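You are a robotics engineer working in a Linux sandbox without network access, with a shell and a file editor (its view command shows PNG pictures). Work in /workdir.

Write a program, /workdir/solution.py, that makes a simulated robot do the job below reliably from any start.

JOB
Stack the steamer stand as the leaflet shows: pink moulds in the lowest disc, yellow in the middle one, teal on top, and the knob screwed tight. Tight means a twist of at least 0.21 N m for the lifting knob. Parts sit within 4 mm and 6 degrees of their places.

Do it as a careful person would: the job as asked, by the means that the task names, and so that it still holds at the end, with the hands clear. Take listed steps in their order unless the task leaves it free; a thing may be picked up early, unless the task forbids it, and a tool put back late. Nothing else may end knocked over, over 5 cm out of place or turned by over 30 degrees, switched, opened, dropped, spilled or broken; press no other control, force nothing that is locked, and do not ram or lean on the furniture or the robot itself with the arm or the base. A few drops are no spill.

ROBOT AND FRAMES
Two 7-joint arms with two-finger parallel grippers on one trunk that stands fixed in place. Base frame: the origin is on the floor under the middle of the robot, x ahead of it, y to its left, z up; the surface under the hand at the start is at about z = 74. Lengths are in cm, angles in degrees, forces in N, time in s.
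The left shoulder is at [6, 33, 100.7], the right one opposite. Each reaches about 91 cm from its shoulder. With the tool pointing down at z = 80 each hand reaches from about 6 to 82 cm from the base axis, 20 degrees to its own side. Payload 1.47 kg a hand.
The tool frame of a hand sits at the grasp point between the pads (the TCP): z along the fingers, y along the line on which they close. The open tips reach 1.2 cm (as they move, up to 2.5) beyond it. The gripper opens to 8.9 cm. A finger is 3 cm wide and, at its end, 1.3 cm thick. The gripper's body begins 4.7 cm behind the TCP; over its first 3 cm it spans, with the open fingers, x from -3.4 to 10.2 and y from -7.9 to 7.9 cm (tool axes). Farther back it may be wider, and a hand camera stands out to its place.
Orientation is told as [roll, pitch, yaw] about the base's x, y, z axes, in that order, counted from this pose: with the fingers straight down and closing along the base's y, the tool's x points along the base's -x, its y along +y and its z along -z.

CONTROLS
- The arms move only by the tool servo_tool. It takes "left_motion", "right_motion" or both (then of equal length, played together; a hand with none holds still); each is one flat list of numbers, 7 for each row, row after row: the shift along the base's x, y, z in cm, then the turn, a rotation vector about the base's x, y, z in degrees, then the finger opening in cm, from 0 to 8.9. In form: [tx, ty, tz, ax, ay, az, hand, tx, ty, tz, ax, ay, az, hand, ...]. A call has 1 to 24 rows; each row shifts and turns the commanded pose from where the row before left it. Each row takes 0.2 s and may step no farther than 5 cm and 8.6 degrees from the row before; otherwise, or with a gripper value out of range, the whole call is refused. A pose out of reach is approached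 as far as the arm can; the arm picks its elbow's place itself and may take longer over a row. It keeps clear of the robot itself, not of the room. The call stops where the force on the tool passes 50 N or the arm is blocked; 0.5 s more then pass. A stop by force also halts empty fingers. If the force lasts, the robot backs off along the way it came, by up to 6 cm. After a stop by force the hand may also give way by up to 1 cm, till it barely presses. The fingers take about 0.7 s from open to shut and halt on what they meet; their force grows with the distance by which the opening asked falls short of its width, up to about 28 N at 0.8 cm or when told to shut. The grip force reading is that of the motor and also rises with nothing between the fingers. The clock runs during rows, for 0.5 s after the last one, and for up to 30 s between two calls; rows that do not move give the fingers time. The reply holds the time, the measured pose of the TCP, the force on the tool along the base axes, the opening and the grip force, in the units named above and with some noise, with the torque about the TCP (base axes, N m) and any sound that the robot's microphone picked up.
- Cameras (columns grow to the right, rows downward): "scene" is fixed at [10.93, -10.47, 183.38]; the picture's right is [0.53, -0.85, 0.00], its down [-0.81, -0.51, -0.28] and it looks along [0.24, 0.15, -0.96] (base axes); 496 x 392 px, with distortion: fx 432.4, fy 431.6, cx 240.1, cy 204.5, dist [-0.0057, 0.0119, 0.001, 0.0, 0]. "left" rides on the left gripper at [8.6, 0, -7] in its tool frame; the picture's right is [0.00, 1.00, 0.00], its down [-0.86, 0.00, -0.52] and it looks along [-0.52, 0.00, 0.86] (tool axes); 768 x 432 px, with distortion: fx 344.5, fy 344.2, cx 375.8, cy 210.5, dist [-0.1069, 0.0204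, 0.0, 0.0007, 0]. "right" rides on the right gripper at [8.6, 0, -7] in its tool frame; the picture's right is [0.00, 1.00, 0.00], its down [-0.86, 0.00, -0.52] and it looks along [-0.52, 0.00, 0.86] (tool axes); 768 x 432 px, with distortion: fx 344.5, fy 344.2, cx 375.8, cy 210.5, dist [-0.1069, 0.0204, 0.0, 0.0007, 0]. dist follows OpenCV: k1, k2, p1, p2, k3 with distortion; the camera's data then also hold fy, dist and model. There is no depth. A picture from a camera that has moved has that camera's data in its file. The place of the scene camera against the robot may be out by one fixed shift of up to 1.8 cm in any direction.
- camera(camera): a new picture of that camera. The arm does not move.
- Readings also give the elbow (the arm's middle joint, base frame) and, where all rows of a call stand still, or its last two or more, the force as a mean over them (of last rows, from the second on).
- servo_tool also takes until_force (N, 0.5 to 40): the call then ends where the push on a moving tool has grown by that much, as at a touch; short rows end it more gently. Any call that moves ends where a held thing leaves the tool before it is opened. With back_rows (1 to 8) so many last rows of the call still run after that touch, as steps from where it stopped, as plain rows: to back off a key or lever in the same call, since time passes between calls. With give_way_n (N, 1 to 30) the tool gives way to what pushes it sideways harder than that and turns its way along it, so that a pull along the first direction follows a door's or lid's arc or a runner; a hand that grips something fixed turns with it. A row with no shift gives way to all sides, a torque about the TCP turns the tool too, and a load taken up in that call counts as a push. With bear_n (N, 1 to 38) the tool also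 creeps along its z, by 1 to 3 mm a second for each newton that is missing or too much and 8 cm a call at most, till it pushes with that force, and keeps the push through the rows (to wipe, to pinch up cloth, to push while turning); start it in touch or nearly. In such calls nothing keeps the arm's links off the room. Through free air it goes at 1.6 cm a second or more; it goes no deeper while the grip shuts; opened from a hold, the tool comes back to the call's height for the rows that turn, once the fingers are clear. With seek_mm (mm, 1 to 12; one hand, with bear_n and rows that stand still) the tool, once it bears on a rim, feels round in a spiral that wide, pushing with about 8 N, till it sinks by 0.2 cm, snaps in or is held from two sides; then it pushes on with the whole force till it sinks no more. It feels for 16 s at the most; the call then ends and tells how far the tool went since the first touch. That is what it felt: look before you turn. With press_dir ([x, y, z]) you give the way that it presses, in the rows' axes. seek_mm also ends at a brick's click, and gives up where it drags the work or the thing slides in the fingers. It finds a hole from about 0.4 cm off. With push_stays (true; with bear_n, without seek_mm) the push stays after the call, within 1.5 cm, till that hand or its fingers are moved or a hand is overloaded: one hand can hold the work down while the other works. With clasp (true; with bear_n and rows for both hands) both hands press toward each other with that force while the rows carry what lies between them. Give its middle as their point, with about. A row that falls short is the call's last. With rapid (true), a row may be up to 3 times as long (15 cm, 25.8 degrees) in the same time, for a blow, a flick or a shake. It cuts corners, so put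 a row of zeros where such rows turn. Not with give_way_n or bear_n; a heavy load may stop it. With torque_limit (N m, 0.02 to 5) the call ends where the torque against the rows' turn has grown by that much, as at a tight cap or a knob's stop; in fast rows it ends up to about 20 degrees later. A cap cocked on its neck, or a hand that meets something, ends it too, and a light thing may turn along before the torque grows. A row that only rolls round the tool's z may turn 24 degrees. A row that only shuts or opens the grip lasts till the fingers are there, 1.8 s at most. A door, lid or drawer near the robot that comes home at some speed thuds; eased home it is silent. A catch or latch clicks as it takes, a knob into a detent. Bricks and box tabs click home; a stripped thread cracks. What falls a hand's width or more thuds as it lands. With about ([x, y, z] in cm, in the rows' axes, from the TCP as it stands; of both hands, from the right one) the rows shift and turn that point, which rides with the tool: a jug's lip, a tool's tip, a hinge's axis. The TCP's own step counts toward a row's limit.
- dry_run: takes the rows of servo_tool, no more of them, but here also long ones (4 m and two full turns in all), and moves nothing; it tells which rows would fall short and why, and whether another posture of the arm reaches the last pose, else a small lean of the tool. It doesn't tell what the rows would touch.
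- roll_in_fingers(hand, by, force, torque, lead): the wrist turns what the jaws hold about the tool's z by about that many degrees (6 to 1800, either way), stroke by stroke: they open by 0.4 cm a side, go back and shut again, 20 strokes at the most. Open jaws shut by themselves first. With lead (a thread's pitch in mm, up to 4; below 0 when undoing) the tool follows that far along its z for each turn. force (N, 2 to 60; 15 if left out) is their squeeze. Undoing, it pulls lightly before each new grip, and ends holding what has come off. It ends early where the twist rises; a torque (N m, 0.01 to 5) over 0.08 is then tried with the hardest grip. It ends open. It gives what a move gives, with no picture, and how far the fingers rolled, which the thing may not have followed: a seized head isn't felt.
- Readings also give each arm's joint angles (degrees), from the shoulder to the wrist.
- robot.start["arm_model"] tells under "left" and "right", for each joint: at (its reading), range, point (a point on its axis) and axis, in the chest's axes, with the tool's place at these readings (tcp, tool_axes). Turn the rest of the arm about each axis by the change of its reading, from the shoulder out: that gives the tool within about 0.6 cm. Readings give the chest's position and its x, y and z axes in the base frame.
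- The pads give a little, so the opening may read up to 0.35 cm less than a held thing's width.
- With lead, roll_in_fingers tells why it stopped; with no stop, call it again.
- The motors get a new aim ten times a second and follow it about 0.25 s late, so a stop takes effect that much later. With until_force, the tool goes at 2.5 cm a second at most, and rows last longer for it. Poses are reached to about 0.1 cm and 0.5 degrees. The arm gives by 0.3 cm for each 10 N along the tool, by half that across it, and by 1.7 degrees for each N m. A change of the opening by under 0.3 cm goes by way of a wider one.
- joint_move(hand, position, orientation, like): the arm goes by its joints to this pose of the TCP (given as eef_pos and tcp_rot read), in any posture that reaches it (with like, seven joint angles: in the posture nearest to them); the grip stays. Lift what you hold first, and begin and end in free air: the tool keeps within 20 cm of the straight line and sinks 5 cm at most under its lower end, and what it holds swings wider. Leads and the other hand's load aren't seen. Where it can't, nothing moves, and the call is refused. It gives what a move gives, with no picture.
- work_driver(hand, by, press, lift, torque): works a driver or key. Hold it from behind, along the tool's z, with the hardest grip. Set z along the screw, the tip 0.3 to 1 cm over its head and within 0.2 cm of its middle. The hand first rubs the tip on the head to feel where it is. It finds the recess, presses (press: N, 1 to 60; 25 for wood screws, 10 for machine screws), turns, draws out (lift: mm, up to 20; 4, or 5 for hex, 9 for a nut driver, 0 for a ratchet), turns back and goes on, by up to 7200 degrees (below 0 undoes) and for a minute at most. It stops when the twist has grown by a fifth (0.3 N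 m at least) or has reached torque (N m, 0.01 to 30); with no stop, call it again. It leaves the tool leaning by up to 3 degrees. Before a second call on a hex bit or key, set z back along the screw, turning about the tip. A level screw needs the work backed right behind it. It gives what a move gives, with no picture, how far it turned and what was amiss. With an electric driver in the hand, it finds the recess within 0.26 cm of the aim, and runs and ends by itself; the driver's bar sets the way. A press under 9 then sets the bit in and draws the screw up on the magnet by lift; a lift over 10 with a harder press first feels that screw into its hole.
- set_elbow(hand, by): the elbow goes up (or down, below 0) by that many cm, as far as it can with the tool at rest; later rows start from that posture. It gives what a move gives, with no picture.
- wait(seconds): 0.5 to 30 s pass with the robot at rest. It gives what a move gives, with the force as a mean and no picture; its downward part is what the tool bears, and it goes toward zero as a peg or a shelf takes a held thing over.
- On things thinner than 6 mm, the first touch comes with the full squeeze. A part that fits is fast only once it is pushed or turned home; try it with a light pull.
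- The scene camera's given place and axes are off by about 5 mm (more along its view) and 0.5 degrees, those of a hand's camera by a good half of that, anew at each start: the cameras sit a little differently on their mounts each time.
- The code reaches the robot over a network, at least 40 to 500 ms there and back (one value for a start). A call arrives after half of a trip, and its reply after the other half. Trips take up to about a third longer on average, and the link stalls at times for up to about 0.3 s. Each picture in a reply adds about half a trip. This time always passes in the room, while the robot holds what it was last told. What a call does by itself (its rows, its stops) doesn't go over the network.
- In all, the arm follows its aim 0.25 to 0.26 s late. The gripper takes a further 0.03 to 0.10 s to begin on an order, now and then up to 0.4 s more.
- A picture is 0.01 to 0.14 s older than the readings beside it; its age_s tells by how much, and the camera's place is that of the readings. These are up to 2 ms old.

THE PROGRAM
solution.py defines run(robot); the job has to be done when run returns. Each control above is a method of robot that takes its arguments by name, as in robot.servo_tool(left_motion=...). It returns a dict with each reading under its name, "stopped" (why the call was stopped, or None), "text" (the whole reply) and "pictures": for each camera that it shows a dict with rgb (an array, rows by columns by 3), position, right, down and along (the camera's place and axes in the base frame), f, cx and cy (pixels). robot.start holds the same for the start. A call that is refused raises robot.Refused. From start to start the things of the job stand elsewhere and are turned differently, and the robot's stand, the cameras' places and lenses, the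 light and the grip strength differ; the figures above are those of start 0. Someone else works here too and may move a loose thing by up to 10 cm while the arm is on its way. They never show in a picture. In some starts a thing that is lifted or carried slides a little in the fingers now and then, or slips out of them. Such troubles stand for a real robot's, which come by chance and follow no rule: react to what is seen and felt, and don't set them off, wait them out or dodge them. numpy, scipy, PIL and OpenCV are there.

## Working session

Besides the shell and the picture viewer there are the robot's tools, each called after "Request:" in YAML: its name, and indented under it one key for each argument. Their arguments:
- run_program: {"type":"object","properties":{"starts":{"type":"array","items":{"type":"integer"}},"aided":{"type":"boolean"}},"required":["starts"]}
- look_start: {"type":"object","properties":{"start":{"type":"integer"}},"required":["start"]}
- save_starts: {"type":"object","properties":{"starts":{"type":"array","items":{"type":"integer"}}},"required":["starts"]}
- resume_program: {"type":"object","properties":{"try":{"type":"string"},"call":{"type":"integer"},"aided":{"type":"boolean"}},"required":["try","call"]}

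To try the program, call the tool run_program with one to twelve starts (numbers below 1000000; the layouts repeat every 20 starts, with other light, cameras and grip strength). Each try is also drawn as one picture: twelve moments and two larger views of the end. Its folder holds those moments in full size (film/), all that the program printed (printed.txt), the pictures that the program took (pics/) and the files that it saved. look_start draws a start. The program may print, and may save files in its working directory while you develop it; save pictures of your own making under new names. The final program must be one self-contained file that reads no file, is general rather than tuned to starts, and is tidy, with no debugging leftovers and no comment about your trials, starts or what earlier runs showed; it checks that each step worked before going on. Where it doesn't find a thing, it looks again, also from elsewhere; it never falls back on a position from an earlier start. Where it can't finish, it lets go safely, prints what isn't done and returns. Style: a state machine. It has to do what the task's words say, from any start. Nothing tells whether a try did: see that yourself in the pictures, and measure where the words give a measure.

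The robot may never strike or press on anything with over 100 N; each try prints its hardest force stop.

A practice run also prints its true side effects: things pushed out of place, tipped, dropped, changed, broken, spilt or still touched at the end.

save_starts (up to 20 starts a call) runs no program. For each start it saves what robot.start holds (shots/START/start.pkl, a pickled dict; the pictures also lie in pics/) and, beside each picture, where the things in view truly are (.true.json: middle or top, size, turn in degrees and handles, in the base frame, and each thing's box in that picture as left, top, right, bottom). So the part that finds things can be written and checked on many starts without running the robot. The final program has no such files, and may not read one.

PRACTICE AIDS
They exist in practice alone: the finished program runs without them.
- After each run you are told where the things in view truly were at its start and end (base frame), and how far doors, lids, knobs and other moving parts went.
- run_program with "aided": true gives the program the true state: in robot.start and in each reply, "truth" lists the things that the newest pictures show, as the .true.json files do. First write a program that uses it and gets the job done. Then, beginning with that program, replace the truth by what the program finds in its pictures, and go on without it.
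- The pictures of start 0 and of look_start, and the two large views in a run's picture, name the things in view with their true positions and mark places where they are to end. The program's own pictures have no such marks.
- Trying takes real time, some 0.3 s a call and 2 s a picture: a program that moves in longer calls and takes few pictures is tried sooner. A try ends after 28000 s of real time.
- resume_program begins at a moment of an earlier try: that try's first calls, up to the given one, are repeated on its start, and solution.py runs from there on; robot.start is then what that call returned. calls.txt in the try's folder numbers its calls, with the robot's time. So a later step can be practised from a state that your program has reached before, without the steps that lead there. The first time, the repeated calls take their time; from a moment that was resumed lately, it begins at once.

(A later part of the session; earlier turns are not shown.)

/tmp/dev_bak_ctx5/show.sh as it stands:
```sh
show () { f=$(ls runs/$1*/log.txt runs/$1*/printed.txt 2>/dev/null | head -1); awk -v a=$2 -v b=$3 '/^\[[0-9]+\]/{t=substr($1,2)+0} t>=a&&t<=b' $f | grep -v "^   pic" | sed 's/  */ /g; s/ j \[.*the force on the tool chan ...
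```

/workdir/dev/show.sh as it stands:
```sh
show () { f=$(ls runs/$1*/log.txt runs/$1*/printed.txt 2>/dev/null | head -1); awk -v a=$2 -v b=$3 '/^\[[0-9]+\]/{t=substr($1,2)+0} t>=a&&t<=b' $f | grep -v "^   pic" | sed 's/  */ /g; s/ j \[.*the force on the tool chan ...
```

Request:
run_program:
  starts: [62,64,65,67,68,69,70,71,76,77,78,82]

```text
start 62: the program ran to its end; ended at 952 s after 491 calls; force stops 0; side effects: none; picture: runs/030_start62/film.png
truly, at the start (base frame, cm): steamer stand middle [49.9, 2.4, 81.0], turned 33.0 degrees; pink cake mould middle [46.5, 54.7, 75.6], turned 45.0 degrees; pink cake mould middle [49.9, 35.3, 76.0], turned -87.0 degrees; pink cake mould middle [42.5, -35.3, 76.0], turned -91.0 degrees; pink cake mould middle [50.8, -18.2, 76.0], turned -91.0 degrees; spacer sleeve middle [64.9, 55.2, 75.5], turned 66.0 degrees; steamer disc middle [62.6, 33.2, 75.2], turned -87.0 degrees; yellow cake mould middle [42.2, 26.3, 76.0], turned -87.0 degrees; yellow cake mould middle [49.5, 43.9, 76.0], turned -87.0 degrees; yellow cake mould middle [42.6, -26.7, 76.0], turned -91.0 degrees; yellow cake mould middle [50.7, -35.4, 76.0], turned -91.0 degrees; spacer sleeve middle [81.6, -30.9, 75.5], turned -170.0 degrees; steamer disc middle [63.3, -24.2, 75.2], turned -91.0 degrees; teal cake mould middle [40.4, 34.7, 76.0], turned 122.0 degrees; teal cake mould middle [50.4, 26.7, 76.0], turned -87.0 degrees; teal cake mould middle [42.6, -18.1, 76.0], turned -91.0 degrees
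truly, at the end (base frame, cm): steamer stand middle [50.0, 2.5, 81.0], turned 33.0 degrees; pink cake mould middle [48.9, -2.6, 76.7], turned -99.0 degrees; pink cake mould middle [44.9, 3.6, 76.7], turned -57.0 degrees; steamer disc middle [50.0, 2.4, 81.4], turned -101.0 degrees; yellow cake mould middle [52.9, -1.6, 81.3], turned -113.0 degrees; yellow cake mould middle [45.8, -0.4, 81.3], turned -161.0 degrees; yellow cake mould middle [54.3, 5.3, 81.3], turned -102.0 degrees; yellow cake mould middle [47.0, 6.7, 81.3], turned -58.0 degrees; steamer disc middle [50.0, 2.5, 86.0], turned -57.0 degrees; teal cake mould middle [45.1, 3.7, 85.9], turned 123.0 degrees; teal cake mould middle [55.1, 1.4, 85.9], turned -89.0 degrees; teal cake mould middle [51.1, 7.6, 85.9], turned -88.0 degrees; teal cake mould middle [49.0, -2.3, 85.9], turned -88.0 degrees; lifting knob middle [50.0, 2.5, 88.4], turned 159.0 degrees; sleeve tray middle [54.4, 35.6, 74.6], turned -87.0 degrees; knob tray middle [55.3, -26.9, 74.6], turned -91.0 degrees

start 64: the program ran to its end; ended at 621 s after 407 calls; force stops 0; side effects: none; picture: runs/030_start64/film.png
truly, at the start (base frame, cm): steamer stand middle [58.9, 11.3, 81.0], turned -126.0 degrees; pink cake mould middle [44.5, 59.3, 75.6], turned 137.0 degrees; pink cake mould middle [50.3, 40.8, 76.0], turned -91.0 degrees; pink cake mould middle [41.7, -26.5, 76.0], turned -88.0 degrees; pink cake mould middle [49.4, -9.0, 76.0], turned -88.0 degrees; spacer sleeve middle [59.6, 60.3, 75.5], turned 110.0 degrees; steamer disc middle [62.7, 37.8, 75.2], turned -91.0 degrees; yellow cake mould middle [41.9, 32.4, 76.0], turned -91.0 degrees; yellow cake mould middle [50.4, 49.4, 76.0], turned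 -91.0 degrees; yellow cake mould middle [41.5, -17.9, 76.0], turned -88.0 degrees; yellow cake mould middle [49.9, -26.2, 76.0], turned -88.0 degrees; spacer sleeve middle [63.0, -37.4, 75.5], turned 47.0 degrees; steamer disc middle [62.1, -14.5, 75.2], turned -88.0 degrees; teal cake mould middle [41.2, 40.0, 76.0], turned 117.0 degrees; teal cake mould middle [50.1, 32.2, 76.0], turned -91.0 degrees; teal cake mould middle [41.2, -9.3, 76.0], turned -88.0 degrees
truly, at the end (base frame, cm): steamer stand middle [58.9, 11.3, 81.0], turned -126.0 degrees; pink cake mould middle [57.9, 16.5, 76.7], turned 135.0 degrees; pink cake mould middle [64.0, 12.3, 76.7], turned -125.0 degrees; pink cake mould middle [59.8, 6.2, 76.7], turned -126.0 degrees; pink cake mould middle [41.7, 18.5, 75.6], turned -75.0 degrees; spacer sleeve middle [59.6, 60.3, 75.5], turned 110.0 degrees; steamer disc middle [62.7, 37.8, 75.2], turned -91.0 degrees; yellow cake mould middle [41.9, 32.4, 76.0], turned -91.0 degrees; yellow cake mould middle [50.4, 49.4, 76.0], turned -91.0 degrees; yellow cake mould middle [41.5, -17.9, 76.0], turned -88.0 degrees; yellow cake mould middle [49.9, -26.2, 76.0], turned -88.0 degrees; spacer sleeve middle [63.0, -37.4, 75.5], turned 47.0 degrees; steamer disc middle [62.1, -14.5, 75.2], turned -88.0 degrees; teal cake mould middle [41.2, 40.0, 76.0], turned 117.0 degrees; teal cake mould middle [50.1, 32.2, 76.0], turned -91.0 degrees; teal cake mould middle [41.2, -9.3, 76.0], turned -88.0 degrees

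start 65: the program ran to its end; ended at 945 s after 468 calls; force stops 0; side effects: none; picture: runs/030_start65/film.png
truly, at the start (base frame, cm): steamer stand middle [57.8, 5.4, 81.0], turned -91.0 degrees; pink cake mould middle [46.3, 52.7, 75.6], turned 35.0 degrees; pink cake mould middle [56.5, 36.5, 76.0], turned -90.0 degrees; pink cake mould middle [48.3, -33.1, 76.0], turned -90.0 degrees; pink cake mould middle [56.5, -15.9, 76.0], turned -90.0 degrees; spacer sleeve middle [66.2, 48.0, 75.9], turned 56.0 degrees; steamer disc middle [69.0, 33.7, 75.2], turned -90.0 degrees; yellow cake mould middle [48.3, 27.9, 76.0], turned -90.0 degrees; yellow cake mould middle [56.5, 45.1, 76.0], turned -90.0 degrees; yellow cake mould middle [48.3, -24.5, 76.0], turned -90.0 degrees; yellow cake mould middle [57.5, -34.1, 76.0], turned 5.0 degrees; spacer sleeve middle [81.9, -30.1, 75.5], turned -64.0 degrees; steamer disc middle [69.0, -21.7, 75.2], turned -90.0 degrees; teal cake mould middle [48.3, 36.5, 76.0], turned -90.0 degrees; teal cake mould middle [61.7, 18.4, 75.6], turned 8.0 degrees; teal cake mould middle [41.3, -1.9, 75.6], turned 160.0 degrees
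truly, at the end (base frame, cm): steamer stand middle [57.5, 5.3, 81.0], turned -90.0 degrees; pink cake mould middle [61.0, 1.6, 76.7], turned -89.0 degrees; pink cake mould middle [53.9, 8.9, 76.7], turned -74.0 degrees; steamer disc middle [57.4, 5.2, 81.4], turned -45.0 degrees; yellow cake mould middle [62.5, 5.2, 81.3], turned -90.0 degrees; yellow cake mould middle [52.2, 5.2, 81.3], turned -89.0 degrees; yellow cake mould middle [57.3, 0.2, 81.3], turned 6.0 degrees; steamer disc middle [57.5, 5.3, 86.0], turned -91.0 degrees; teal cake mould middle [60.9, 1.6, 85.9], turned -91.0 degrees; teal cake mould middle [53.8, 1.8, 85.9], turned -8.0 degrees; teal cake mould middle [53.9, 8.9, 85.9], turned 177.0 degrees; teal cake mould middle [61.2, 8.7, 85.9], turned -90.0 degrees; lifting knob middle [57.5, 5.3, 88.4], turned 91.0 degrees; sleeve tray middle [61.0, 36.5, 74.6], turned -90.0 degrees; knob tray middle [61.0, -24.5, 74.6], turned -90.0 degrees

start 67: the program ran to its end; ended at 948 s after 476 calls; force stops 0; side effects: none; picture: runs/030_start67/film.png
truly, at the start (base frame, cm): steamer stand middle [48.2, -3.1, 81.0], turned -105.0 degrees; pink cake mould middle [43.1, 44.8, 75.6], turned -43.0 degrees; pink cake mould middle [46.5, 26.5, 76.0], turned -90.0 degrees; pink cake mould middle [38.3, -43.1, 76.0], turned -90.0 degrees; pink cake mould middle [46.5, -25.9, 76.0], turned -90.0 degrees; spacer sleeve middle [63.9, 7.0, 75.5], turned 151.0 degrees; steamer disc middle [59.0, 23.7, 75.2], turned -90.0 degrees; yellow cake mould middle [38.3, 17.9, 76.0], turned -90.0 degrees; yellow cake mould middle [46.5, 35.1, 76.0], turned -90.0 degrees; yellow cake mould middle [38.3, -34.5, 76.0], turned -90.0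 degrees; yellow cake mould middle [59.7, -45.0, 76.0], turned 121.0 degrees; spacer sleeve middle [62.1, -52.9, 75.5], turned 9.0 degrees; steamer disc middle [59.0, -31.7, 75.2], turned -90.0 degrees; teal cake mould middle [38.3, 26.5, 76.0], turned -90.0 degrees; teal cake mould middle [46.5, 17.9, 76.0], turned -90.0 degrees; teal cake mould middle [38.3, -25.9, 76.0], turned -90.0 degrees
truly, at the end (base frame, cm): steamer stand middle [48.2, -3.2, 81.0], turned -105.0 degrees; pink cake mould middle [50.7, -7.7, 76.7], turned -104.0 degrees; pink cake mould middle [52.6, -0.7, 76.7], turned -105.0 degrees; steamer disc middle [48.2, -3.2, 86.0], turned -106.0 degrees; yellow cake mould middle [43.2, -1.9, 81.3], turned -60.0 degrees; yellow cake mould middle [47.0, -8.2, 81.3], turned -105.0 degrees; yellow cake mould middle [53.1, -4.6, 81.3], turned -60.0 degrees; yellow cake mould middle [49.4, 1.6, 81.3], turned 120.0 degrees; steamer disc middle [48.2, -3.2, 81.4], turned -60.0 degrees; teal cake mould middle [45.6, 1.1, 85.9], turned -91.0 degrees; teal cake mould middle [50.6, -7.6, 85.9], turned -61.0 degrees; teal cake mould middle [52.6, -0.8, 85.9], turned -90.0 degrees; knob tray middle [51.0, -34.5, 74.6], turned -90.0 degrees; sleeve tray middle [51.0, 26.5, 74.6], turned -90.0 degrees

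start 68: the program ran to its end; ended at 938 s after 466 calls; force stops 0; side effects: none; picture: runs/030_start68/film.png
truly, at the start (base frame, cm): steamer stand middle [52.5, 0.4, 81.0], turned -175.0 degrees; pink cake mould middle [44.5, 50.5, 75.6], turned 54.0 degrees; pink cake mould middle [46.5, 31.5, 76.0], turned -90.0 degrees; pink cake mould middle [35.0, -35.4, 76.0], turned -48.0 degrees; pink cake mould middle [45.4, -17.1, 76.0], turned -91.0 degrees; spacer sleeve middle [35.8, 50.6, 75.5], turned 25.0 degrees; steamer disc middle [59.0, 28.7, 75.2], turned -90.0 degrees; yellow cake mould middle [38.3, 22.9, 76.0], turned -90.0 degrees; yellow cake mould middle [46.5, 40.1, 76.0], turned -90.0 degrees; yellow cake mould middle [37.1, -25.6, 76.0], turned -91.0 degrees; yellow cake mould middle [45.1, -34.3, 76.0], turned -91.0 degrees; spacer sleeve middle [61.5, -37.6, 75.9], turned -16.0 degrees; steamer disc middle [57.8, -23.2, 75.2], turned -91.0 degrees; teal cake mould middle [38.3, 31.5, 76.0], turned -90.0 degrees; teal cake mould middle [47.1, 15.0, 75.6], turned 13.0 degrees; teal cake mould middle [37.2, -17.0, 76.0], turned -91.0 degrees
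truly, at the end (base frame, cm): steamer stand middle [52.4, 0.4, 81.0], turned -175.0 degrees; pink cake mould middle [49.2, -3.6, 76.7], turned -175.0 degrees; pink cake mould middle [56.4, -2.9, 76.7], turned -44.0 degrees; steamer disc middle [52.5, 0.4, 81.4], turned -129.0 degrees; yellow cake mould middle [52.9, -4.8, 81.3], turned -85.0 degrees; yellow cake mould middle [57.6, 0.9, 81.3], turned -85.0 degrees; yellow cake mould middle [47.5, -0.1, 81.3], turned -130.0 degrees; yellow cake mould middle [51.9, 5.5, 81.3], turned -87.0 degrees; steamer disc middle [52.4, 0.3, 86.0], turned -85.0 degrees; teal cake mould middle [48.6, 3.6, 85.9], turned -84.0 degrees; teal cake mould middle [49.2, -3.4, 85.9], turned -12.0 degrees; teal cake mould middle [55.6, 4.2, 85.9], turned -86.0 degrees; teal cake mould middle [56.3, -3.0, 85.9], turned -86.0 degrees; lifting knob middle [52.4, 0.4, 88.4], turned 170.0 degrees; sleeve tray middle [51.0, 31.5, 74.6], turned -90.0 degrees; knob tray middle [49.8, -25.8, 74.6], turned -91.0 degrees

start 69: the program ran to its end; ended at 970 s after 493 calls; force stops 0; side effects: none; picture: runs/030_start69/film.png
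truly, at the start (base frame, cm): steamer stand middle [57.8, 8.9, 81.0], turned -63.0 degrees; pink cake mould middle [47.3, 60.0, 75.6], turned -30.0 degrees; pink cake mould middle [56.5, 41.5, 76.0], turned -90.0 degrees; pink cake mould middle [48.3, -28.1, 76.0], turned -90.0 degrees; pink cake mould middle [56.5, -10.9, 76.0], turned -90.0 degrees; spacer sleeve middle [73.9, 16.8, 75.5], turned 147.0 degrees; steamer disc middle [69.0, 38.7, 75.2], turned -90.0 degrees; yellow cake mould middle [50.1, 32.3, 76.0], turned 5.0 degrees; yellow cake mould middle [56.5, 50.1, 76.0], turned -90.0 degrees; yellow cake mould middle [48.3, -19.5, 76.0], turned -90.0 degrees; yellow cake mould middle [55.5, -27.5, 76.0], turned 80.0 degrees; spacer sleeve middle [69.9, -38.4, 75.5], turned -32.0 degrees; steamer disc middle [69.0, -16.7, 75.2], turned -90.0 degrees; teal cake mould middle [48.3, 41.5, 76.0], turned -90.0 degrees; teal cake mould middle [60.5, 25.4, 75.6], turned -104.0 degrees; teal cake mould middle [48.3, -10.9, 76.0], turned -90.0 degrees
truly, at the end (base frame, cm): steamer stand middle [57.8, 9.0, 81.0], turned -64.0 degrees; pink cake mould middle [62.7, 7.5, 76.7], turned -63.0 degrees; pink cake mould middle [56.1, 4.1, 76.7], turned -167.0 degrees; steamer disc middle [57.8, 9.0, 81.4], turned -109.0 degrees; yellow cake mould middle [62.4, 11.4, 81.3], turned -95.0 degrees; yellow cake mould middle [53.1, 6.9, 81.3], turned -109.0 degrees; yellow cake mould middle [60.0, 4.4, 81.3], turned 93.0 degrees; steamer disc middle [57.8, 9.0, 86.0], turned -64.0 degrees; teal cake mould middle [52.9, 10.6, 85.9], turned -92.0 degrees; teal cake mould middle [62.7, 7.5, 85.9], turned 163.0 degrees; teal cake mould middle [59.3, 13.9, 85.9], turned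 -91.0 degrees; teal cake mould middle [56.1, 4.4, 85.9], turned -92.0 degrees; lifting knob middle [57.8, 9.0, 88.4], turned -87.0 degrees; sleeve tray middle [61.0, 41.5, 74.6], turned -90.0 degrees; knob tray middle [61.0, -19.5, 74.6], turned -90.0 degrees

start 70: the program ran to its end; ended at 988 s after 476 calls; force stops 0; side effects: none; picture: runs/030_start70/film.png
truly, at the start (base frame, cm): steamer stand middle [45.9, -3.5, 81.0], turned -79.0 degrees; pink cake mould middle [44.8, 50.5, 75.6], turned -18.0 degrees; pink cake mould middle [46.5, 31.5, 76.0], turned -90.0 degrees; pink cake mould middle [35.8, -41.5, 76.0], turned 119.0 degrees; pink cake mould middle [44.9, -24.4, 76.0], turned -88.0 degrees; spacer sleeve middle [50.2, 9.9, 75.5], turned 165.0 degrees; steamer disc middle [59.0, 28.7, 75.2], turned -90.0 degrees; yellow cake mould middle [38.3, 22.9, 76.0], turned -90.0 degrees; yellow cake mould middle [46.5, 40.1, 76.0], turned -90.0 degrees; yellow cake mould middle [36.9, -33.3, 76.0], turned -88.0 degrees; yellow cake mould middle [45.6, -44.3, 76.0], turned -7.0 degrees; spacer sleeve middle [82.1, -33.5, 75.5], turned 41.0 degrees; steamer disc middle [57.5, -29.8, 75.2], turned -88.0 degrees; teal cake mould middle [38.3, 31.5, 76.0], turned -90.0 degrees; teal cake mould middle [56.7, 13.2, 75.6], turned 85.0 degrees; teal cake mould middle [36.7, -24.7, 76.0], turned -88.0 degrees
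truly, at the end (base frame, cm): steamer stand middle [45.8, -3.5, 81.0], turned -79.0 degrees; pink cake mould middle [43.0, -7.9, 76.7], turned -68.0 degrees; pink cake mould middle [50.2, -6.5, 76.7], turned -79.0 degrees; steamer disc middle [45.8, -3.6, 81.4], turned -125.0 degrees; yellow cake mould middle [46.7, -8.7, 81.3], turned -95.0 degrees; yellow cake mould middle [50.9, -2.8, 81.3], turned -96.0 degrees; yellow cake mould middle [41.0, -4.4, 81.3], turned -124.0 degrees; yellow cake mould middle [45.0, 1.5, 81.3], turned 18.0 degrees; steamer disc middle [45.9, -3.5, 86.0], turned -78.0 degrees; teal cake mould middle [41.7, -0.9, 85.9], turned -94.0 degrees; teal cake mould middle [50.2, -6.4, 85.9], turned 79.0 degrees; teal cake mould middle [48.8, 0.7, 85.9], turned -91.0 degrees; teal cake mould middle [43.2, -7.7, 85.9], turned -92.0 degrees; lifting knob middle [45.8, -3.5, 88.4], turned 71.0 degrees; knob tray middle [49.6, -32.8, 74.6], turned -88.0 degrees; sleeve tray middle [51.0, 31.5, 74.6], turned -90.0 degrees

start 71: the program ran to its end; ended at 1071 s after 473 calls; force stops 0; side effects: none; picture: runs/030_start71/film.png
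truly, at the start (base frame, cm): steamer stand middle [59.0, 5.7, 81.0], turned 58.0 degrees; pink cake mould middle [43.0, 46.8, 76.0], turned -173.0 degrees; pink cake mould middle [50.9, 35.9, 76.0], turned -90.0 degrees; pink cake mould middle [43.3, -33.1, 76.0], turned -90.0 degrees; pink cake mould middle [51.5, -15.9, 76.0], turned -90.0 degrees; spacer sleeve middle [63.8, 46.3, 75.9], turned -11.0 degrees; steamer disc middle [63.4, 33.1, 75.2], turned -90.0 degrees; yellow cake mould middle [43.6, 25.6, 76.0], turned 166.0 degrees; yellow cake mould middle [52.2, 46.4, 76.0], turned -58.0 degrees; yellow cake mould middle [43.3, -24.5, 76.0], turned -90.0 degrees; yellow cake mould middle [51.2, -36.2, 76.0], turned 108.0 degrees; spacer sleeve middle [63.8, -44.2, 75.5], turned -49.0 degrees; steamer disc middle [64.0, -21.7, 75.2], turned -90.0 degrees; teal cake mould middle [42.7, 35.9, 76.0], turned -90.0 degrees; teal cake mould middle [50.9, 27.3, 76.0], turned -90.0 degrees; teal cake mould middle [40.9, -3.5, 75.6], turned -8.0 degrees
truly, at the end (base frame, cm): steamer stand middle [58.9, 5.7, 81.0], turned 58.0 degrees; pink cake mould middle [59.9, 0.7, 76.7], turned -110.0 degrees; pink cake mould middle [53.8, 4.6, 76.7], turned -20.0 degrees; steamer disc middle [58.9, 5.7, 81.4], turned -77.0 degrees; yellow cake mould middle [63.1, 3.0, 81.3], turned 149.0 degrees; yellow cake mould middle [61.6, 10.0, 81.3], turned -60.0 degrees; yellow cake mould middle [56.2, 1.4, 81.3], turned -62.0 degrees; yellow cake mould middle [54.5, 8.3, 81.3], turned 164.0 degrees; steamer disc middle [58.9, 5.6, 86.0], turned -121.0 degrees; teal cake mould middle [57.6, 10.6, 85.9], turned -91.0 degrees; teal cake mould middle [63.8, 6.7, 85.9], turned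 -93.0 degrees; teal cake mould middle [60.1, 0.8, 85.9], turned -11.0 degrees; teal cake mould middle [54.0, 4.4, 85.9], turned -93.0 degrees; lifting knob middle [58.9, 5.7, 88.4], turned -50.0 degrees; sleeve tray middle [55.4, 35.9, 74.6], turned -90.0 degrees; knob tray middle [56.0, -24.5, 74.6], turned -90.0 degrees

start 76: the program ran to its end; ended at 486 s after 188 calls; force stops 0; side effects: none; picture: runs/030_start76/film.png
truly, at the start (base frame, cm): steamer stand middle [60.8, 3.1, 81.0], turned 66.0 degrees; pink cake mould middle [55.5, 54.3, 75.6], turned 153.0 degrees; pink cake mould middle [51.5, 36.5, 76.0], turned -90.0 degrees; pink cake mould middle [43.3, -33.1, 76.0], turned -90.0 degrees; pink cake mould middle [51.5, -15.9, 76.0], turned -90.0 degrees; spacer sleeve middle [37.2, 45.3, 75.5], turned -160.0 degrees; steamer disc middle [64.0, 33.7, 75.2], turned -90.0 degrees; yellow cake mould middle [43.3, 27.9, 76.0], turned -90.0 degrees; yellow cake mould middle [51.5, 45.1, 76.0], turned -90.0 degrees; yellow cake mould middle [43.3, -24.5, 76.0], turned -90.0 degrees; yellow cake mould middle [56.0, -35.6, 76.0], turned 135.0 degrees; spacer sleeve middle [41.5, -2.3, 75.5], turned 154.0 degrees; steamer disc middle [64.0, -21.7, 75.2], turned -90.0 degrees; teal cake mould middle [43.3, 36.5, 76.0], turned -90.0 degrees; teal cake mould middle [52.9, 19.2, 75.6], turned 57.0 degrees; teal cake mould middle [41.9, -16.3, 76.0], turned 124.0 degrees
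truly, at the end (base frame, cm): steamer stand middle [65.3, 10.9, 81.0], turned 71.0 degrees; pink cake mould middle [63.1, 15.6, 76.7], turned 163.0 degrees; pink cake mould middle [60.7, 8.7, 76.7], turned 161.0 degrees; pink cake mould middle [43.3, -33.1, 76.0], turned -90.0 degrees; pink cake mould middle [51.5, -15.9, 76.0], turned -90.0 degrees; spacer sleeve middle [37.2, 45.3, 75.5], turned -160.0 degrees; steamer disc middle [64.0, 33.7, 75.2], turned -90.0 degrees; yellow cake mould middle [43.3, 27.9, 76.0], turned -90.0 degrees; yellow cake mould middle [51.5, 45.1, 76.0], turned -90.0 degrees; yellow cake mould middle [43.3, -24.5, 76.0], turned -90.0 degrees; yellow cake mould middle [56.0, -35.6, 76.0], turned 135.0 degrees; spacer sleeve middle [41.5, -2.3, 75.5], turned 154.0 degrees; steamer disc middle [64.0, -21.7, 75.2], turned -90.0 degrees; teal cake mould middle [43.3, 36.5, 76.0], turned -90.0 degrees; teal cake mould middle [52.9, 19.2, 75.6], turned 57.0 degrees; teal cake mould middle [41.9, -16.3, 76.0], turned 124.0 degrees

start 77: the program ran to its end; ended at 1068 s after 484 calls; force stops 0; side effects: none; picture: runs/030_start77/film.png
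truly, at the start (base frame, cm): steamer stand middle [54.4, -4.5, 81.0], turned 179.0 degrees; pink cake mould middle [36.5, 45.0, 75.6], turned 40.0 degrees; pink cake mould middle [46.5, 26.5, 76.0], turned -90.0 degrees; pink cake mould middle [34.1, -42.9, 76.0], turned -74.0 degrees; pink cake mould middle [44.3, -25.6, 76.0], turned -90.0 degrees; spacer sleeve middle [32.1, 26.5, 75.5], turned 138.0 degrees; steamer disc middle [59.0, 23.7, 75.2], turned -90.0 degrees; yellow cake mould middle [38.3, 17.9, 76.0], turned -90.0 degrees; yellow cake mould middle [46.5, 35.1, 76.0], turned -90.0 degrees; yellow cake mould middle [36.1, -34.2, 76.0], turned -90.0 degrees; yellow cake mould middle [44.3, -42.8, 76.0], turned -90.0 degrees; spacer sleeve middle [69.2, -53.4, 75.5], turned -96.0 degrees; steamer disc middle [56.8, -31.5, 75.2], turned -90.0 degrees; teal cake mould middle [38.3, 26.5, 76.0], turned -90.0 degrees; teal cake mould middle [46.5, 17.9, 76.0], turned -90.0 degrees; teal cake mould middle [37.1, -22.7, 76.0], turned -162.0 degrees
truly, at the end (base frame, cm): steamer stand middle [54.4, -4.5, 81.0], turned 179.0 degrees; pink cake mould middle [50.6, -8.1, 76.7], turned -21.0 degrees; pink cake mould middle [58.1, -1.1, 76.7], turned -91.0 degrees; pink cake mould middle [50.8, -0.8, 76.7], turned -15.0 degrees; pink cake mould middle [57.9, -8.3, 76.7], turned -91.0 degrees; steamer disc middle [54.4, -4.6, 81.4], turned -46.0 degrees; yellow cake mould middle [49.3, -4.6, 81.3], turned -47.0 degrees; yellow cake mould middle [54.2, -9.7, 81.3], turned -98.0 degrees; yellow cake mould middle [59.6, -4.7, 81.3], turned -92.0 degrees; yellow cake mould middle [54.6, 0.6, 81.3], turned -76.0 degrees; steamer disc middle [54.4, -4.6,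 86.0], turned -91.0 degrees; teal cake mould middle [50.8, -0.9, 85.9], turned -91.0 degrees; teal cake mould middle [50.8, -8.1, 85.9], turned -91.0 degrees; teal cake mould middle [58.0, -1.1, 85.9], turned -162.0 degrees; knob tray middle [48.8, -34.2, 74.6], turned -90.0 degrees; sleeve tray middle [51.0, 26.5, 74.6], turned -90.0 degrees

start 78: the program ran to its end; ended at 1178 s after 482 calls; force stops 0; side effects: none; picture: runs/030_start78/film.png
truly, at the start (base frame, cm): steamer stand middle [49.0, 11.7, 81.0], turned 144.0 degrees; pink cake mould middle [55.3, 59.4, 75.6], turned -44.0 degrees; pink cake mould middle [51.5, 41.5, 76.0], turned -90.0 degrees; pink cake mould middle [42.1, -27.0, 76.0], turned -88.0 degrees; pink cake mould middle [49.8, -9.6, 76.0], turned -88.0 degrees; spacer sleeve middle [63.2, 50.6, 75.9], turned -170.0 degrees; steamer disc middle [64.0, 38.7, 75.2], turned -90.0 degrees; yellow cake mould middle [43.3, 32.9, 76.0], turned -90.0 degrees; yellow cake mould middle [51.5, 50.1, 76.0], turned -90.0 degrees; yellow cake mould middle [41.9, -18.4, 76.0], turned -88.0 degrees; yellow cake mould middle [50.6, -28.9, 76.0], turned 1.0 degrees; spacer sleeve middle [44.9, -37.7, 75.5], turned 10.0 degrees; steamer disc middle [62.5, -15.0, 75.2], turned -88.0 degrees; teal cake mould middle [41.9, 41.4, 76.0], turned -179.0 degrees; teal cake mould middle [51.5, 32.9, 76.0], turned -90.0 degrees; teal cake mould middle [41.6, -9.8, 76.0], turned -88.0 degrees
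truly, at the end (base frame, cm): steamer stand middle [49.0, 11.7, 81.0], turned 144.0 degrees; pink cake mould middle [49.8, 6.5, 76.7], turned -125.0 degrees; steamer disc middle [49.0, 11.7, 81.4], turned -81.0 degrees; yellow cake mould middle [53.2, 8.7, 81.3], turned -96.0 degrees; yellow cake mould middle [52.0, 15.9, 81.3], turned -96.0 degrees; yellow cake mould middle [46.2, 7.6, 81.3], turned -80.0 degrees; yellow cake mould middle [45.0, 14.6, 81.3], turned 39.0 degrees; steamer disc middle [49.0, 11.7, 86.0], turned -127.0 degrees; teal cake mould middle [48.3, 16.7, 85.9], turned 174.0 degrees; teal cake mould middle [54.1, 12.4, 85.9], turned -97.0 degrees; teal cake mould middle [44.1, 10.9, 85.9], turned -96.0 degrees; sleeve tray middle [56.0, 41.5, 74.6], turned -90.0 degrees; knob tray middle [54.6, -18.1, 74.6], turned -88.0 degrees

start 82: the program ran to its end; ended at 964 s after 490 calls; force stops 0; side effects: none; picture: runs/030_start82/film.png
truly, at the start (base frame, cm): steamer stand middle [49.9, 2.4, 81.0], turned 33.0 degrees; pink cake mould middle [46.5, 54.7, 75.6], turned 45.0 degrees; pink cake mould middle [49.9, 35.3, 76.0], turned -87.0 degrees; pink cake mould middle [42.5, -35.3, 76.0], turned -91.0 degrees; pink cake mould middle [50.8, -18.2, 76.0], turned -91.0 degrees; spacer sleeve middle [64.9, 55.2, 75.5], turned 66.0 degrees; steamer disc middle [62.6, 33.2, 75.2], turned -87.0 degrees; yellow cake mould middle [42.2, 26.3, 76.0], turned -87.0 degrees; yellow cake mould middle [49.5, 43.9, 76.0], turned -87.0 degrees; yellow cake mould middle [42.6, -26.7, 76.0], turned -91.0 degrees; yellow cake mould middle [50.7, -35.4, 76.0], turned -91.0 degrees; spacer sleeve middle [81.6, -30.9, 75.5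], turned -170.0 degrees; steamer disc middle [63.3, -24.2, 75.2], turned -91.0 degrees; teal cake mould middle [40.4, 34.7, 76.0], turned 122.0 degrees; teal cake mould middle [50.4, 26.7, 76.0], turned -87.0 degrees; teal cake mould middle [42.6, -18.1, 76.0], turned -91.0 degrees
truly, at the end (base frame, cm): steamer stand middle [49.9, 2.4, 81.0], turned 33.0 degrees; pink cake mould middle [54.9, 1.4, 76.7], turned 49.0 degrees; pink cake mould middle [48.8, -2.6, 76.7], turned -98.0 degrees; pink cake mould middle [45.0, 3.4, 76.7], turned -58.0 degrees; steamer disc middle [49.9, 2.4, 81.4], turned -101.0 degrees; yellow cake mould middle [52.8, -1.8, 81.3], turned -107.0 degrees; yellow cake mould middle [45.6, -0.5, 81.3], turned -160.0 degrees; yellow cake mould middle [54.1, 5.3, 81.3], turned -102.0 degrees; yellow cake mould middle [47.0, 6.6, 81.3], turned -57.0 degrees; steamer disc middle [49.9, 2.4, 86.0], turned -55.0 degrees; teal cake mould middle [44.8, 3.4, 85.9], turned 126.0 degrees; teal cake mould middle [55.0, 1.6, 85.9], turned -85.0 degrees; teal cake mould middle [50.8, 7.4, 85.9], turned -86.0 degrees; teal cake mould middle [49.0, -2.6, 85.9], turned -86.0 degrees; lifting knob middle [49.9, 2.4, 88.4], turned 144.0 degrees; sleeve tray middle [54.4, 35.6, 74.6], turned -87.0 degrees
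```

```bash
cd /workdir; N=12 python3 dev/dig.py 030 | cut -c1-190
```

```text
== 030_start62 placed 16 t 949 heldq 0.58 stackq 0.52 misturn 3.4 elbow 3
   171 The pink part did not go into its hole; lifting it and trying again.
   261 CARRY  unwind left [ 160. -27. -115. 104. -27. 67. 23.] -> [ 37. 8. -2. 101. 0. 70. 5.] [ 48.72 3.38 99.96 -0.2 0. 149.9 ] 4 s
   330 FEEL_WAY disc slid [-0.07  0.   -0.01] 4.5 q0.78
   478 AIM yellow slid [-0.02  0.03 -0.81] -0.0 q0.69
   491 right sleeve [ 81.31 -30.92  74.19] lean 20 cost 4 c4
   574 seek disc  [-0.07, -0.12, -1.07] |
   574 FEEL_WAY disc slid [-0.03 -0.   -0.02] 2.1 q0.83
   700 AIM teal slid [-0.09  0.02 -0.6 ] -0.0 q0.81
   737 AIM knob stack True [50.01  2.5 ] [77.57 34.25 77.53] q 0.52 sh 0.79 dz -0.03 tilt 0.5
   ...
   roll [49.96, 2.48, 90.71] 900.0
   roll [49.95, 2.43, 90.67] 140.0 it turns too hard, or the strokes slip, at about 0.28 N m
   roll [50.15, 2.55, 90.6] 2.0 the twist at the wrist rose to the torque asked for
== 030_start64 placed 3 t 616 heldq 0.52 stackq 0.57 misturn 0.0 elbow 3
   85 CARRY  unwind left [ 139. -23. -118. 108. -14. 56. 125.] -> [ 16. 9. 3. 102. 9. 65. 113.] [ 56.37 13.22 100.35 0.2 -10.1 279. ] 5 s
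   131 CARRY  unwind right [ 176. -61. -105. 66. -51. 82. 137.] -> [ 33. 9. 4. 102. 9. 65. 113.] [ 47.32 1.8 100.35 0. -9.9 -259.6 ] 6 s
   228 AIM pink slid [-0.2   0.05 -0.5 ] 2.0 q0.69
   228 SEAT pink slid [ 0.01 -0.01 -1.  ] -0.0 q0.57
   228 The pink part did not go into its hole; lifting it and trying again.
   243 The pink part did not go into its hole; lifting it and trying again.
   257 The pink part did not go into its hole; lifting it and trying again.
   270 The pink part did not go into its hole; lifting it and trying again.
   284 The pink part did not go into its hole; lifting it and trying again.
   ...
   607 GIVE_UP
   607 Not done: stopped at the pink part.
   607 GIVE_UP pink  ! right [ 41.65 18.59 76.42 0. -5. -29.6 ] -> [ 41.73 18.61 75.28 0.04 -5. -30.16] F [ 0.3 0. -0.1] o 5.02 j [ 56. 44. 1. 87. -8. 48. -88.] stopped in row 7 (right hand)
== 030_start65 placed 16 t 942 heldq 0.65 stackq 0.61 misturn 1.0 elbow 2
   165 CARRY  unwind left [ 159. -51. -113. 76. -36. 82. 87.] -> [ 18. 8. 6. 100. 9. 75. 66.] [ 50.73 9.53 100.35 -0.1 -10.1 225.2 ] 5 s
   300 AIM disc slid [ 0.04 -0.01  0.59] -0.0 q0.8
   483 right sleeve [ 81.26 -29.7   74.15] lean 20 cost 3 c4
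   562 seek disc  [0.14, 0.16, -1.14] | s
   609 left teal [61.71 18.22 73.96] lean -20 cost 2.5 ho c2
   722 APPROACH  unwind right [-156. -42. 137. 90. 31. 61. -57.] -> [-12. 9. 3. 101. -0. 70. -39.] [ 57.32 -41.49 100. -0.2 0.1 -150. ] 6 s
   roll [57.47, 5.27, 91.26] 1060.0
   roll [57.48, 5.3, 90.97] 900.0
   roll [57.48, 5.32, 90.98] 234.0 the twist at the wrist rose to the torque asked for
== 030_start67 placed 16 t 945 heldq 0.61 stackq 0.58 misturn 0.5 elbow 4
   537 No good grip on the disc part; trying again.
   549 The disc part is not as it was seen; looking for it again.
   roll [48.14, -3.28, 91.1] 1060.0
   roll [48.2, -3.25, 90.94] 890.0
   roll [48.23, -3.18, 90.89] 218.0 the twist at the wrist rose to the torque asked for
== 030_start68 placed 16 t 934 heldq 0.58 stackq 0.54 misturn 1.4 elbow 3
   166 CARRY  unwind left [ 162. -36. -122. 90. -21. 70. 92.] -> [ 24. 9. 7. 101. 9. 73. 77.] [ 48.45 3.95 100.29 0. -9.8 229.5 ] 5 s
   474 SEAT yellow stack True [52.49  0.42] [50.12  5.37] q 0.54 sh 0.57 dz -0.02 tilt 0.3
   613 left teal [47.13 15.02 73.9 ] lean -20 cost 2.6 ho c3
   roll [52.49, 0.32, 91.35] 1050.0
   roll [52.44, 0.36, 91.08] 910.0
   roll [52.44, 0.38, 91.02] 208.0 the twist at the wrist rose to the torque asked for
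== 030_start69 placed 16 t 966 heldq 0.56 stackq 0.51 misturn 2.2 elbow 3
   84 CARRY  unwind left [ 154. -27. -130. 97. -12. 64. 100.] -> [ 12. 8. 8. 101. 9. 70. 91.] [ 53.78 11.64 100.38 0. -10. 253.5 ] 5 s
   95 AIM pink slid [-0.06  0.07 -0.58] 0.0 q0.56
   110 APPROACH  unwind right [ 144. -12. -139. 126. -2. 54. 36.] -> [ 5. 8. 1. 100. 6. 80. 35.] [ 53.92 -25.27 100.37 -0.1 -10. -210. ] 6 s
   291 No good grip on the disc part; trying again.
   302 The disc part is not as it was seen; looking for it again.
   494 SEAT yellow stack True [57.74  9.14] [162.37  25.69] q 0.51 sh 0.68 dz 0.03 tilt 0.6
   540 The sleeve part is not over the rod; lifting it and trying again.
   586 AIM disc slid [-0.11  0.01  0.36] 0.1 q0.79
   597 seek disc  [-0.43, -0.73, -2.74] |
   ...
   roll [57.84, 9.03, 91.81] 1060.0
   roll [57.73, 8.91, 91.86] 900.0
   roll [57.82, 9.03, 91.8] 234.0 the twist at the wrist rose to the torque asked for
== 030_start70 placed 16 t 984 heldq 0.55 stackq 0.58 misturn 1.9 elbow 3
   142 AIM pink slid [-0.31 -0.07  0.25] 0.0 q0.65
   279 seek sleeve  [-0.03, 0.26, -2.46] | 
   334 seek disc  [-0.02, 0.25, -5.72] | 
   334 FEEL_WAY disc slid [-0.05 -0.   -0.01] 3.9 q0.8
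   509 right sleeve [ 81.89 -33.74  74.22] lean 20 cost 4 c4
   552 seek sleeve  [-0.19, -0.2, -4.05] | 
   605 seek disc  [0.04, 0.26, -1.12] | s
   757 APPROACH  unwind right [ 156. -54. -135. 70. -38. 70. 21.] -> [ 6. 9. -4. 101. 1. 71. 2.] [ 57.94 -30.5 99.96 -0.1 -0.2 -180.1 ] 7 s
   roll [45.88, -3.59, 91.12] 1050.0
   roll [45.9, -3.55, 90.97] 900.0
   roll [45.93, -3.55, 90.95] 260.0 the twist at the wrist rose to the torque asked for
== 030_start71 placed 16 t 1067 heldq 0.68 stackq 0.58 misturn 1.6 elbow 3
   138 CARRY  unwind left [ 157. -23. -131. 103. -10. 56. 128.] -> [ 18. 9. 6. 102. 8. 64. 121.] [ 54.69 8.64 100.4 -0.3 -10.1 280.4 ] 6 s
   209 APPROACH  unwind right [ 159. -19. -132. 122. -32. 49. -72.] -> [ 27. 9. -6. 101. -10. 69. -95.] [ 56.43 -17.29 100.42 -0.1 -10.2 -60.1 ] 6 s
   315 FEEL_WAY sleeve slid [ 0.18 -0.02  0.  ] -4.5 q0.72
   371 seek disc  [0.2, 0.23, -4.07] | st
   614 FEEL_WAY sleeve slid [ 0.19  0.02 -0.01] -4.6 q0.8
   663 seek disc  [-0.55, -0.23, -2.74] |
   roll [58.95, 5.73, 91.24] 1080.0
   roll [59.0, 5.8, 91.07] 890.0
   roll [58.92, 5.7, 91.04] 198.0 the twist at the wrist rose to the torque asked for
== 030_start76 placed 2 t 477 heldq 0.72 stackq 0.72 misturn 0.0 elbow 4
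   93 CARRY  unwind left [ 156. -27. -135. 97. -14. 57. 140.] -> [ 16. 9. 2. 102. 8. 62. 130.] [ 57.57 14.02 100.36 0. -10.2 295.8 ] 6 s
   165 SEARCH
   170 SEARCH
   184 SEARCH
   189 SEARCH
   194 SEARCH
   200 SEARCH
   208 SEARCH
   218 SEARCH
   ...
   472 SEARCH
   477 GIVE_UP
   477 Not done: stopped at the pink part.
== 030_start77 placed 16 t 1064 heldq 0.54 stackq 0.64 misturn 0.6 elbow 1
   178 CARRY  unwind left [ 172. -50. -117. 73. -34. 81. 94.] -> [ 30. 8. 3. 101. 10. 73. 75.] [ 46.57 1.78 100.38 0. -10.1 224.3 ] 6 s
   293 FEEL_WAY sleeve slid [-0.   -0.01 -0.01] 0.0 q0.54
   352 seek disc  [-0.07, 0.11, -5.64] | 
   368 The yellow part is not as it was seen; looking for it again.
   564 CARRY  unwind right [ 157. -40. -109. 95. -38. 74. 25.] -> [ 34. 9. -3. 101. 1. 70. 0.] [ 50.75 -6.51 99.97 -0.3 -0.1 -150. ] 5 s
   810 right knob [ 82.33 -37.81  74.12] lean 20 cost 3.4 c3
   835 SET_DOWN
   roll [54.42, -4.54, 91.16] 1060.0
   roll [54.4, -4.49, 90.88] 900.0
   roll [54.36, -4.57, 90.85] 209.0 the twist at the wrist rose to the torque asked for
== 030_start78 placed 16 t 1172 heldq 0.62 stackq 0.60 misturn 1.0 elbow 4
   89 No good grip on the pink part; trying again.
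   103 APPROACH  unwind left [ 136. -18. -139. 119. -23. 56. -35.] -> [ -1. 9. -9. 100. -7. 78. -53.] [ 54.39 44.21 100.39 0.1 -10. 134.9 ] 7 s
   159 APPROACH  unwind right [ 162. -22. -126. 122. -37. 50. -76.] -> [ 31. 9. -2. 101. -10. 68. -102.] [ 54.19 -10.26 100.43 0.1 -9.8 -45.1 ] 6 s
   277 The pink part is not as it was seen; looking for it again.
   roll [49.03, 11.72, 91.03] 1080.0
   roll [49.03, 11.69, 90.95] 890.0
   roll [49.03, 11.7, 90.95] 198.0 the twist at the wrist rose to the torque asked for
== 030_start82 placed 16 t 961 heldq 0.63 stackq 0.58 misturn 1.2 elbow 2
   102 APPROACH  unwind left [ 143. -7. -140. 132. -20. 44. -72.] -> [ 6. 9. -8. 101. -9. 70. -89.] [ 57.98 38.62 100.34 0. -10. 90. ] 6 s
   202 GRASP pink  ! right [ 50.7 -18.05 81.89 0. -9.8 -45.2 ] -> [ 50.77 -18.12 82. 0. -10.04 -44.76] F [-0.3 -0.1 -1.1] o 4.48 j [ 69. 17. -47. 131. 6. 34. -117.] stopped in row 6 (right h
   213 LOST
   213 The pink part has slipped out; looking for it.
   260 No good grip on the sleeve part; trying again.
   272 The sleeve part is not as it was seen; looking for it again.
   364 FEEL_WAY disc slid [ 0.08 -0.   -0.01] -4.8 q0.81
   507 AIM yellow slid [ 0.   -0.01 -0.42] -0.0 q0.79
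   522 right sleeve [ 81.25 -30.97  74.12] lean 20 cost 4 c4
   roll [49.94, 2.4, 91.3] 1090.0
   roll [49.89, 2.45, 91.03] 900.0
   roll [49.93, 2.47, 90.94] 183.0 the twist at the wrist rose to the torque asked for
```

```bash
cd /workdir; source dev/show.sh; show 030_start64 205 262 170; echo ....; show 030_start64 590 620 170;  echo; echo ==== 76; show 030_start76 110 185 170; N=60 python3 dev/dig.py 030_start76 | grep -v SEARCH | cut -c1-160 | head -20
```

```text
[213] GRASP
 glide True [-55, 47, 430] [-29, 22, 207] [-2, -2, 0]
 part pink [49.42 -9.05 74.4 ] tilt 0.0 q 0.78 misturn 0.0 open 5.14 16.1
[224] CARRY
[228] AIM
 held q 0.69 [0.25 0.05 3.6 ] d [-0.2 0.05 -0.5 ] swing 2.0
 stack True [58.89 11.37] [9.54] q 0.64 sh 0.94 dz -0.00 tilt 0.3
[228] SEAT
 held q 0.57 [0.26 0.05 2.6 ] d [ 0.01 -0.01 -1. ] swing -0.0
 stack True [58.82 11.37] [9.32] q 0.66 sh 0.46 dz 0.08 tilt 1.0
 ! right [53.64 10.51 78.81 -0.2 -8. 9.4 ] -> [53.65 10.5 78.54 -0.21 -7.91 9.52] F [0.3 0.3 0.2] o 5.05 TOUCH
 glide False [8, 3, 330] [-2, -3, 250] [1, -3, 164] [-4, 3, 102]
The pink part did not go into its hole; lifting it and trying again.
 left [-0.12 0.02 16.27 -0.07 0.03 0.08] F [-0.3 0.1 -1.7] j [ 54. 31. -14. 82. 3. 62. -148.] w -147
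[242] CARRY
[243] AIM
 held q 0.59 [0.23 0.06 2.62] d [-0.03 0.02 0.02] swing 0.0
 stack True [58.87 11.37] [9.53] q 0.65 sh 0.96 dz -0.02 tilt 0.3
[243] SEAT
 held q 0.61 [0.21 0.07 2.63] d [-0.02 0.01 0.01] swing -0.0
 stack True [58.83 11.35] [9.26] q 0.62 sh 0.42 dz 0.06 tilt 0.5
 ! right [53.63 10.43 78.78 -0.2 -8. 9.4 ] -> [53.66 10.45 78.57 0.08 -8.06 9.1 ] F [ 0.8 -0.1 1.1] o 5.05 TOUCH
 glide False [-1, -4, 241] [-5, -3, 146] [-2, -1, 97]
The pink part did not go into its hole; lifting it and trying again.
 left [-0.05 -0.03 16.26 -0.13 -0.07 0.14] F [-0.5 -0.4 -0.9] j [ 54. 31. -14. 82. 3. 61. -148.] w -147
[256] CARRY
[257] AIM
 held q 0.58 [0.25 0.08 2.6 ] d [ 0.04 0.02 -0.03] swing -0.0
 stack True [58.89 11.36] [9.51] q 0.65 sh 0.96 dz -0.01 tilt 0.3
[257] SEAT
 held q 0.60 [0.25 0.08 2.59] d [-0. 0. -0.] swing 0.0
 stack True [58.85 11.37] [9.3] q 0.61 sh 0.41 dz 0.07 tilt 0.4
 ! right [53.71 10.49 78.79 0.1 -8.2 9.3 ] -> [53.72 10.48 78.56 -0. -7.82 9.31] F [ 0.1 0.4 -0.3] o 5.05 TOUCH
 glide False [0, -1, 236] [-2, -3, 156] [-1, 4, 101]
The pink part did not go into its hole; lifting it and trying again.
 left [-0.01 0.02 16.09 0.05 -0.27 -0. ] F [ 0. 0. -0.5] j [ 54. 31. -13. 82. 3. 61. -148.] w -147
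....
[593] CARRY
[594] AIM
 held q 0.55 [0.28 0.08 1.61] d [-0.03 0.01 0.02] swing -0.0
 stack True [58.9 11.38] [9.57] q 0.65 sh 1.00 dz 0.01 tilt 0.5
[594] SEAT
 held q 0.55 [0.26 0.09 1.62] d [-0.01 0.02 0.01] swing 0.0
 stack True [58.83 11.36] [9.28] q 0.60 sh 0.41 dz 0.05 tilt 0.3
 ! right [53.92 10.46 78.82 -0.5 -8. 9.2 ] -> [53.85 10.47 78.38 -0.3 -8.05 9.11] F [ 0.8 -0.6 -0.4] o 5.02 TOUCH
 glide False [3, -7, 235] [8, 0, 200]
The pink part did not go into its hole; lifting it and trying again.
 left [-0. 0.02 17.1 -0.08 0.01 0.02] F [-0.2 -0.3 0.2] j [ 40. 31. 5. 80. -9. 62. -141.] w -147
[606] CARRY
[607] AIM
 held q 0.52 [0.23 0.1 1.64] d [-0.03 0. 0.02] swing -0.0
 stack True [58.86 11.37] [9.56] q 0.66 sh 1.00 dz -0.02 tilt 0.5
[607] GIVE_UP
Not done: stopped at the pink part.
 ! right [ 41.65 18.59 76.42 0. -5. -29.6 ] -> [ 41.73 18.61 75.28 0.04 -5. -30.16] F [ 0.3 0. -0.1] o 5.02 TOUCH
 glide False [-7, 3, 117]
[613] RELEASE
[616] CLEAR

==== 76
[117] RELEASE
[122] CHECK
Placed: pink.
 stack True [65.35 11.01] [25.68] q 0.73 sh 1.00 dz -0.05 tilt 0.3
 part pink [63.13 15.74 75.04] tilt 1.1 q 0.82 misturn 0.0 open 6.8 0.0
[122] PLAN
 errand left pink [51.44 36.36 74.3 ] lean -10 cost 5.0 hole 2 [60.76 8.8 75.1 ] w -49 cpu 0.2
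[122] APPROACH
[131] GRASP
 glide True [50, -56, 430] [25, -25, 206] [11, -13, 4]
 part pink [51.49 36.61 74.34] tilt 0.0 q 0.87 misturn 0.0 open 5.08 21.6
[142] CARRY
[148] AIM
 held q 0.72 [0.27 0.04 4.1 ] d [-0.05 0.05 -0.02] swing -0.0
 stack True [65.36 11. ] [25.68] q 0.72 sh 0.93 dz 0.00 tilt 0.1
[148] SEAT
 held q 0.75 [0.27 0.05 4.1 ] d [-0.01 0. 0. ] swing -0.0
 stack True [65.34 10.96] [25.7] q 0.72 sh 0.48 dz 0.00 tilt 0.2
 glide True [4, -4, 238] [6, -3, 153] [4, 2, 90] [3, 6, -2]
 left [ 0.03 0.06 0.06 -0.07 0.1 0. ] F [-0.9 0.7 -1. ] j [ 5. 36. 24. 102. -33. 42. -106.] w -130
[160] RELEASE
[165] CHECK
Placed: pink.
 stack True [65.36 11.01] [25.51] q 0.72 sh 1.00 dz 0.01 tilt 0.1
 part pink [60.75 8.91 75.03] tilt 1.9 q 0.86 misturn 0.0 open 6.76 0.0
[165] PLAN
[165] SEARCH
[170] PLAN
[170] SEARCH
 elbow right [ 14.75 -61.48 102.34] -> [ -2.58 -51.67 122.15] [ 55. -51. -42. 143. -31. 81. -109.]
[184] PLAN
[184] SEARCH
== 030_start76 placed 2 t 477 heldq 0.72 stackq 0.72 misturn 0.0 elbow 4
   93 CARRY  unwind left [ 156. -27. -135. 97. -14. 57. 140.] -> [ 16. 9. 2. 102. 8. 62. 130.] [ 57.57 14.02 100.36 0. -10.2 295.8 ] 6 s
   477 GIVE_UP
   477 Not done: stopped at the pink part.
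```

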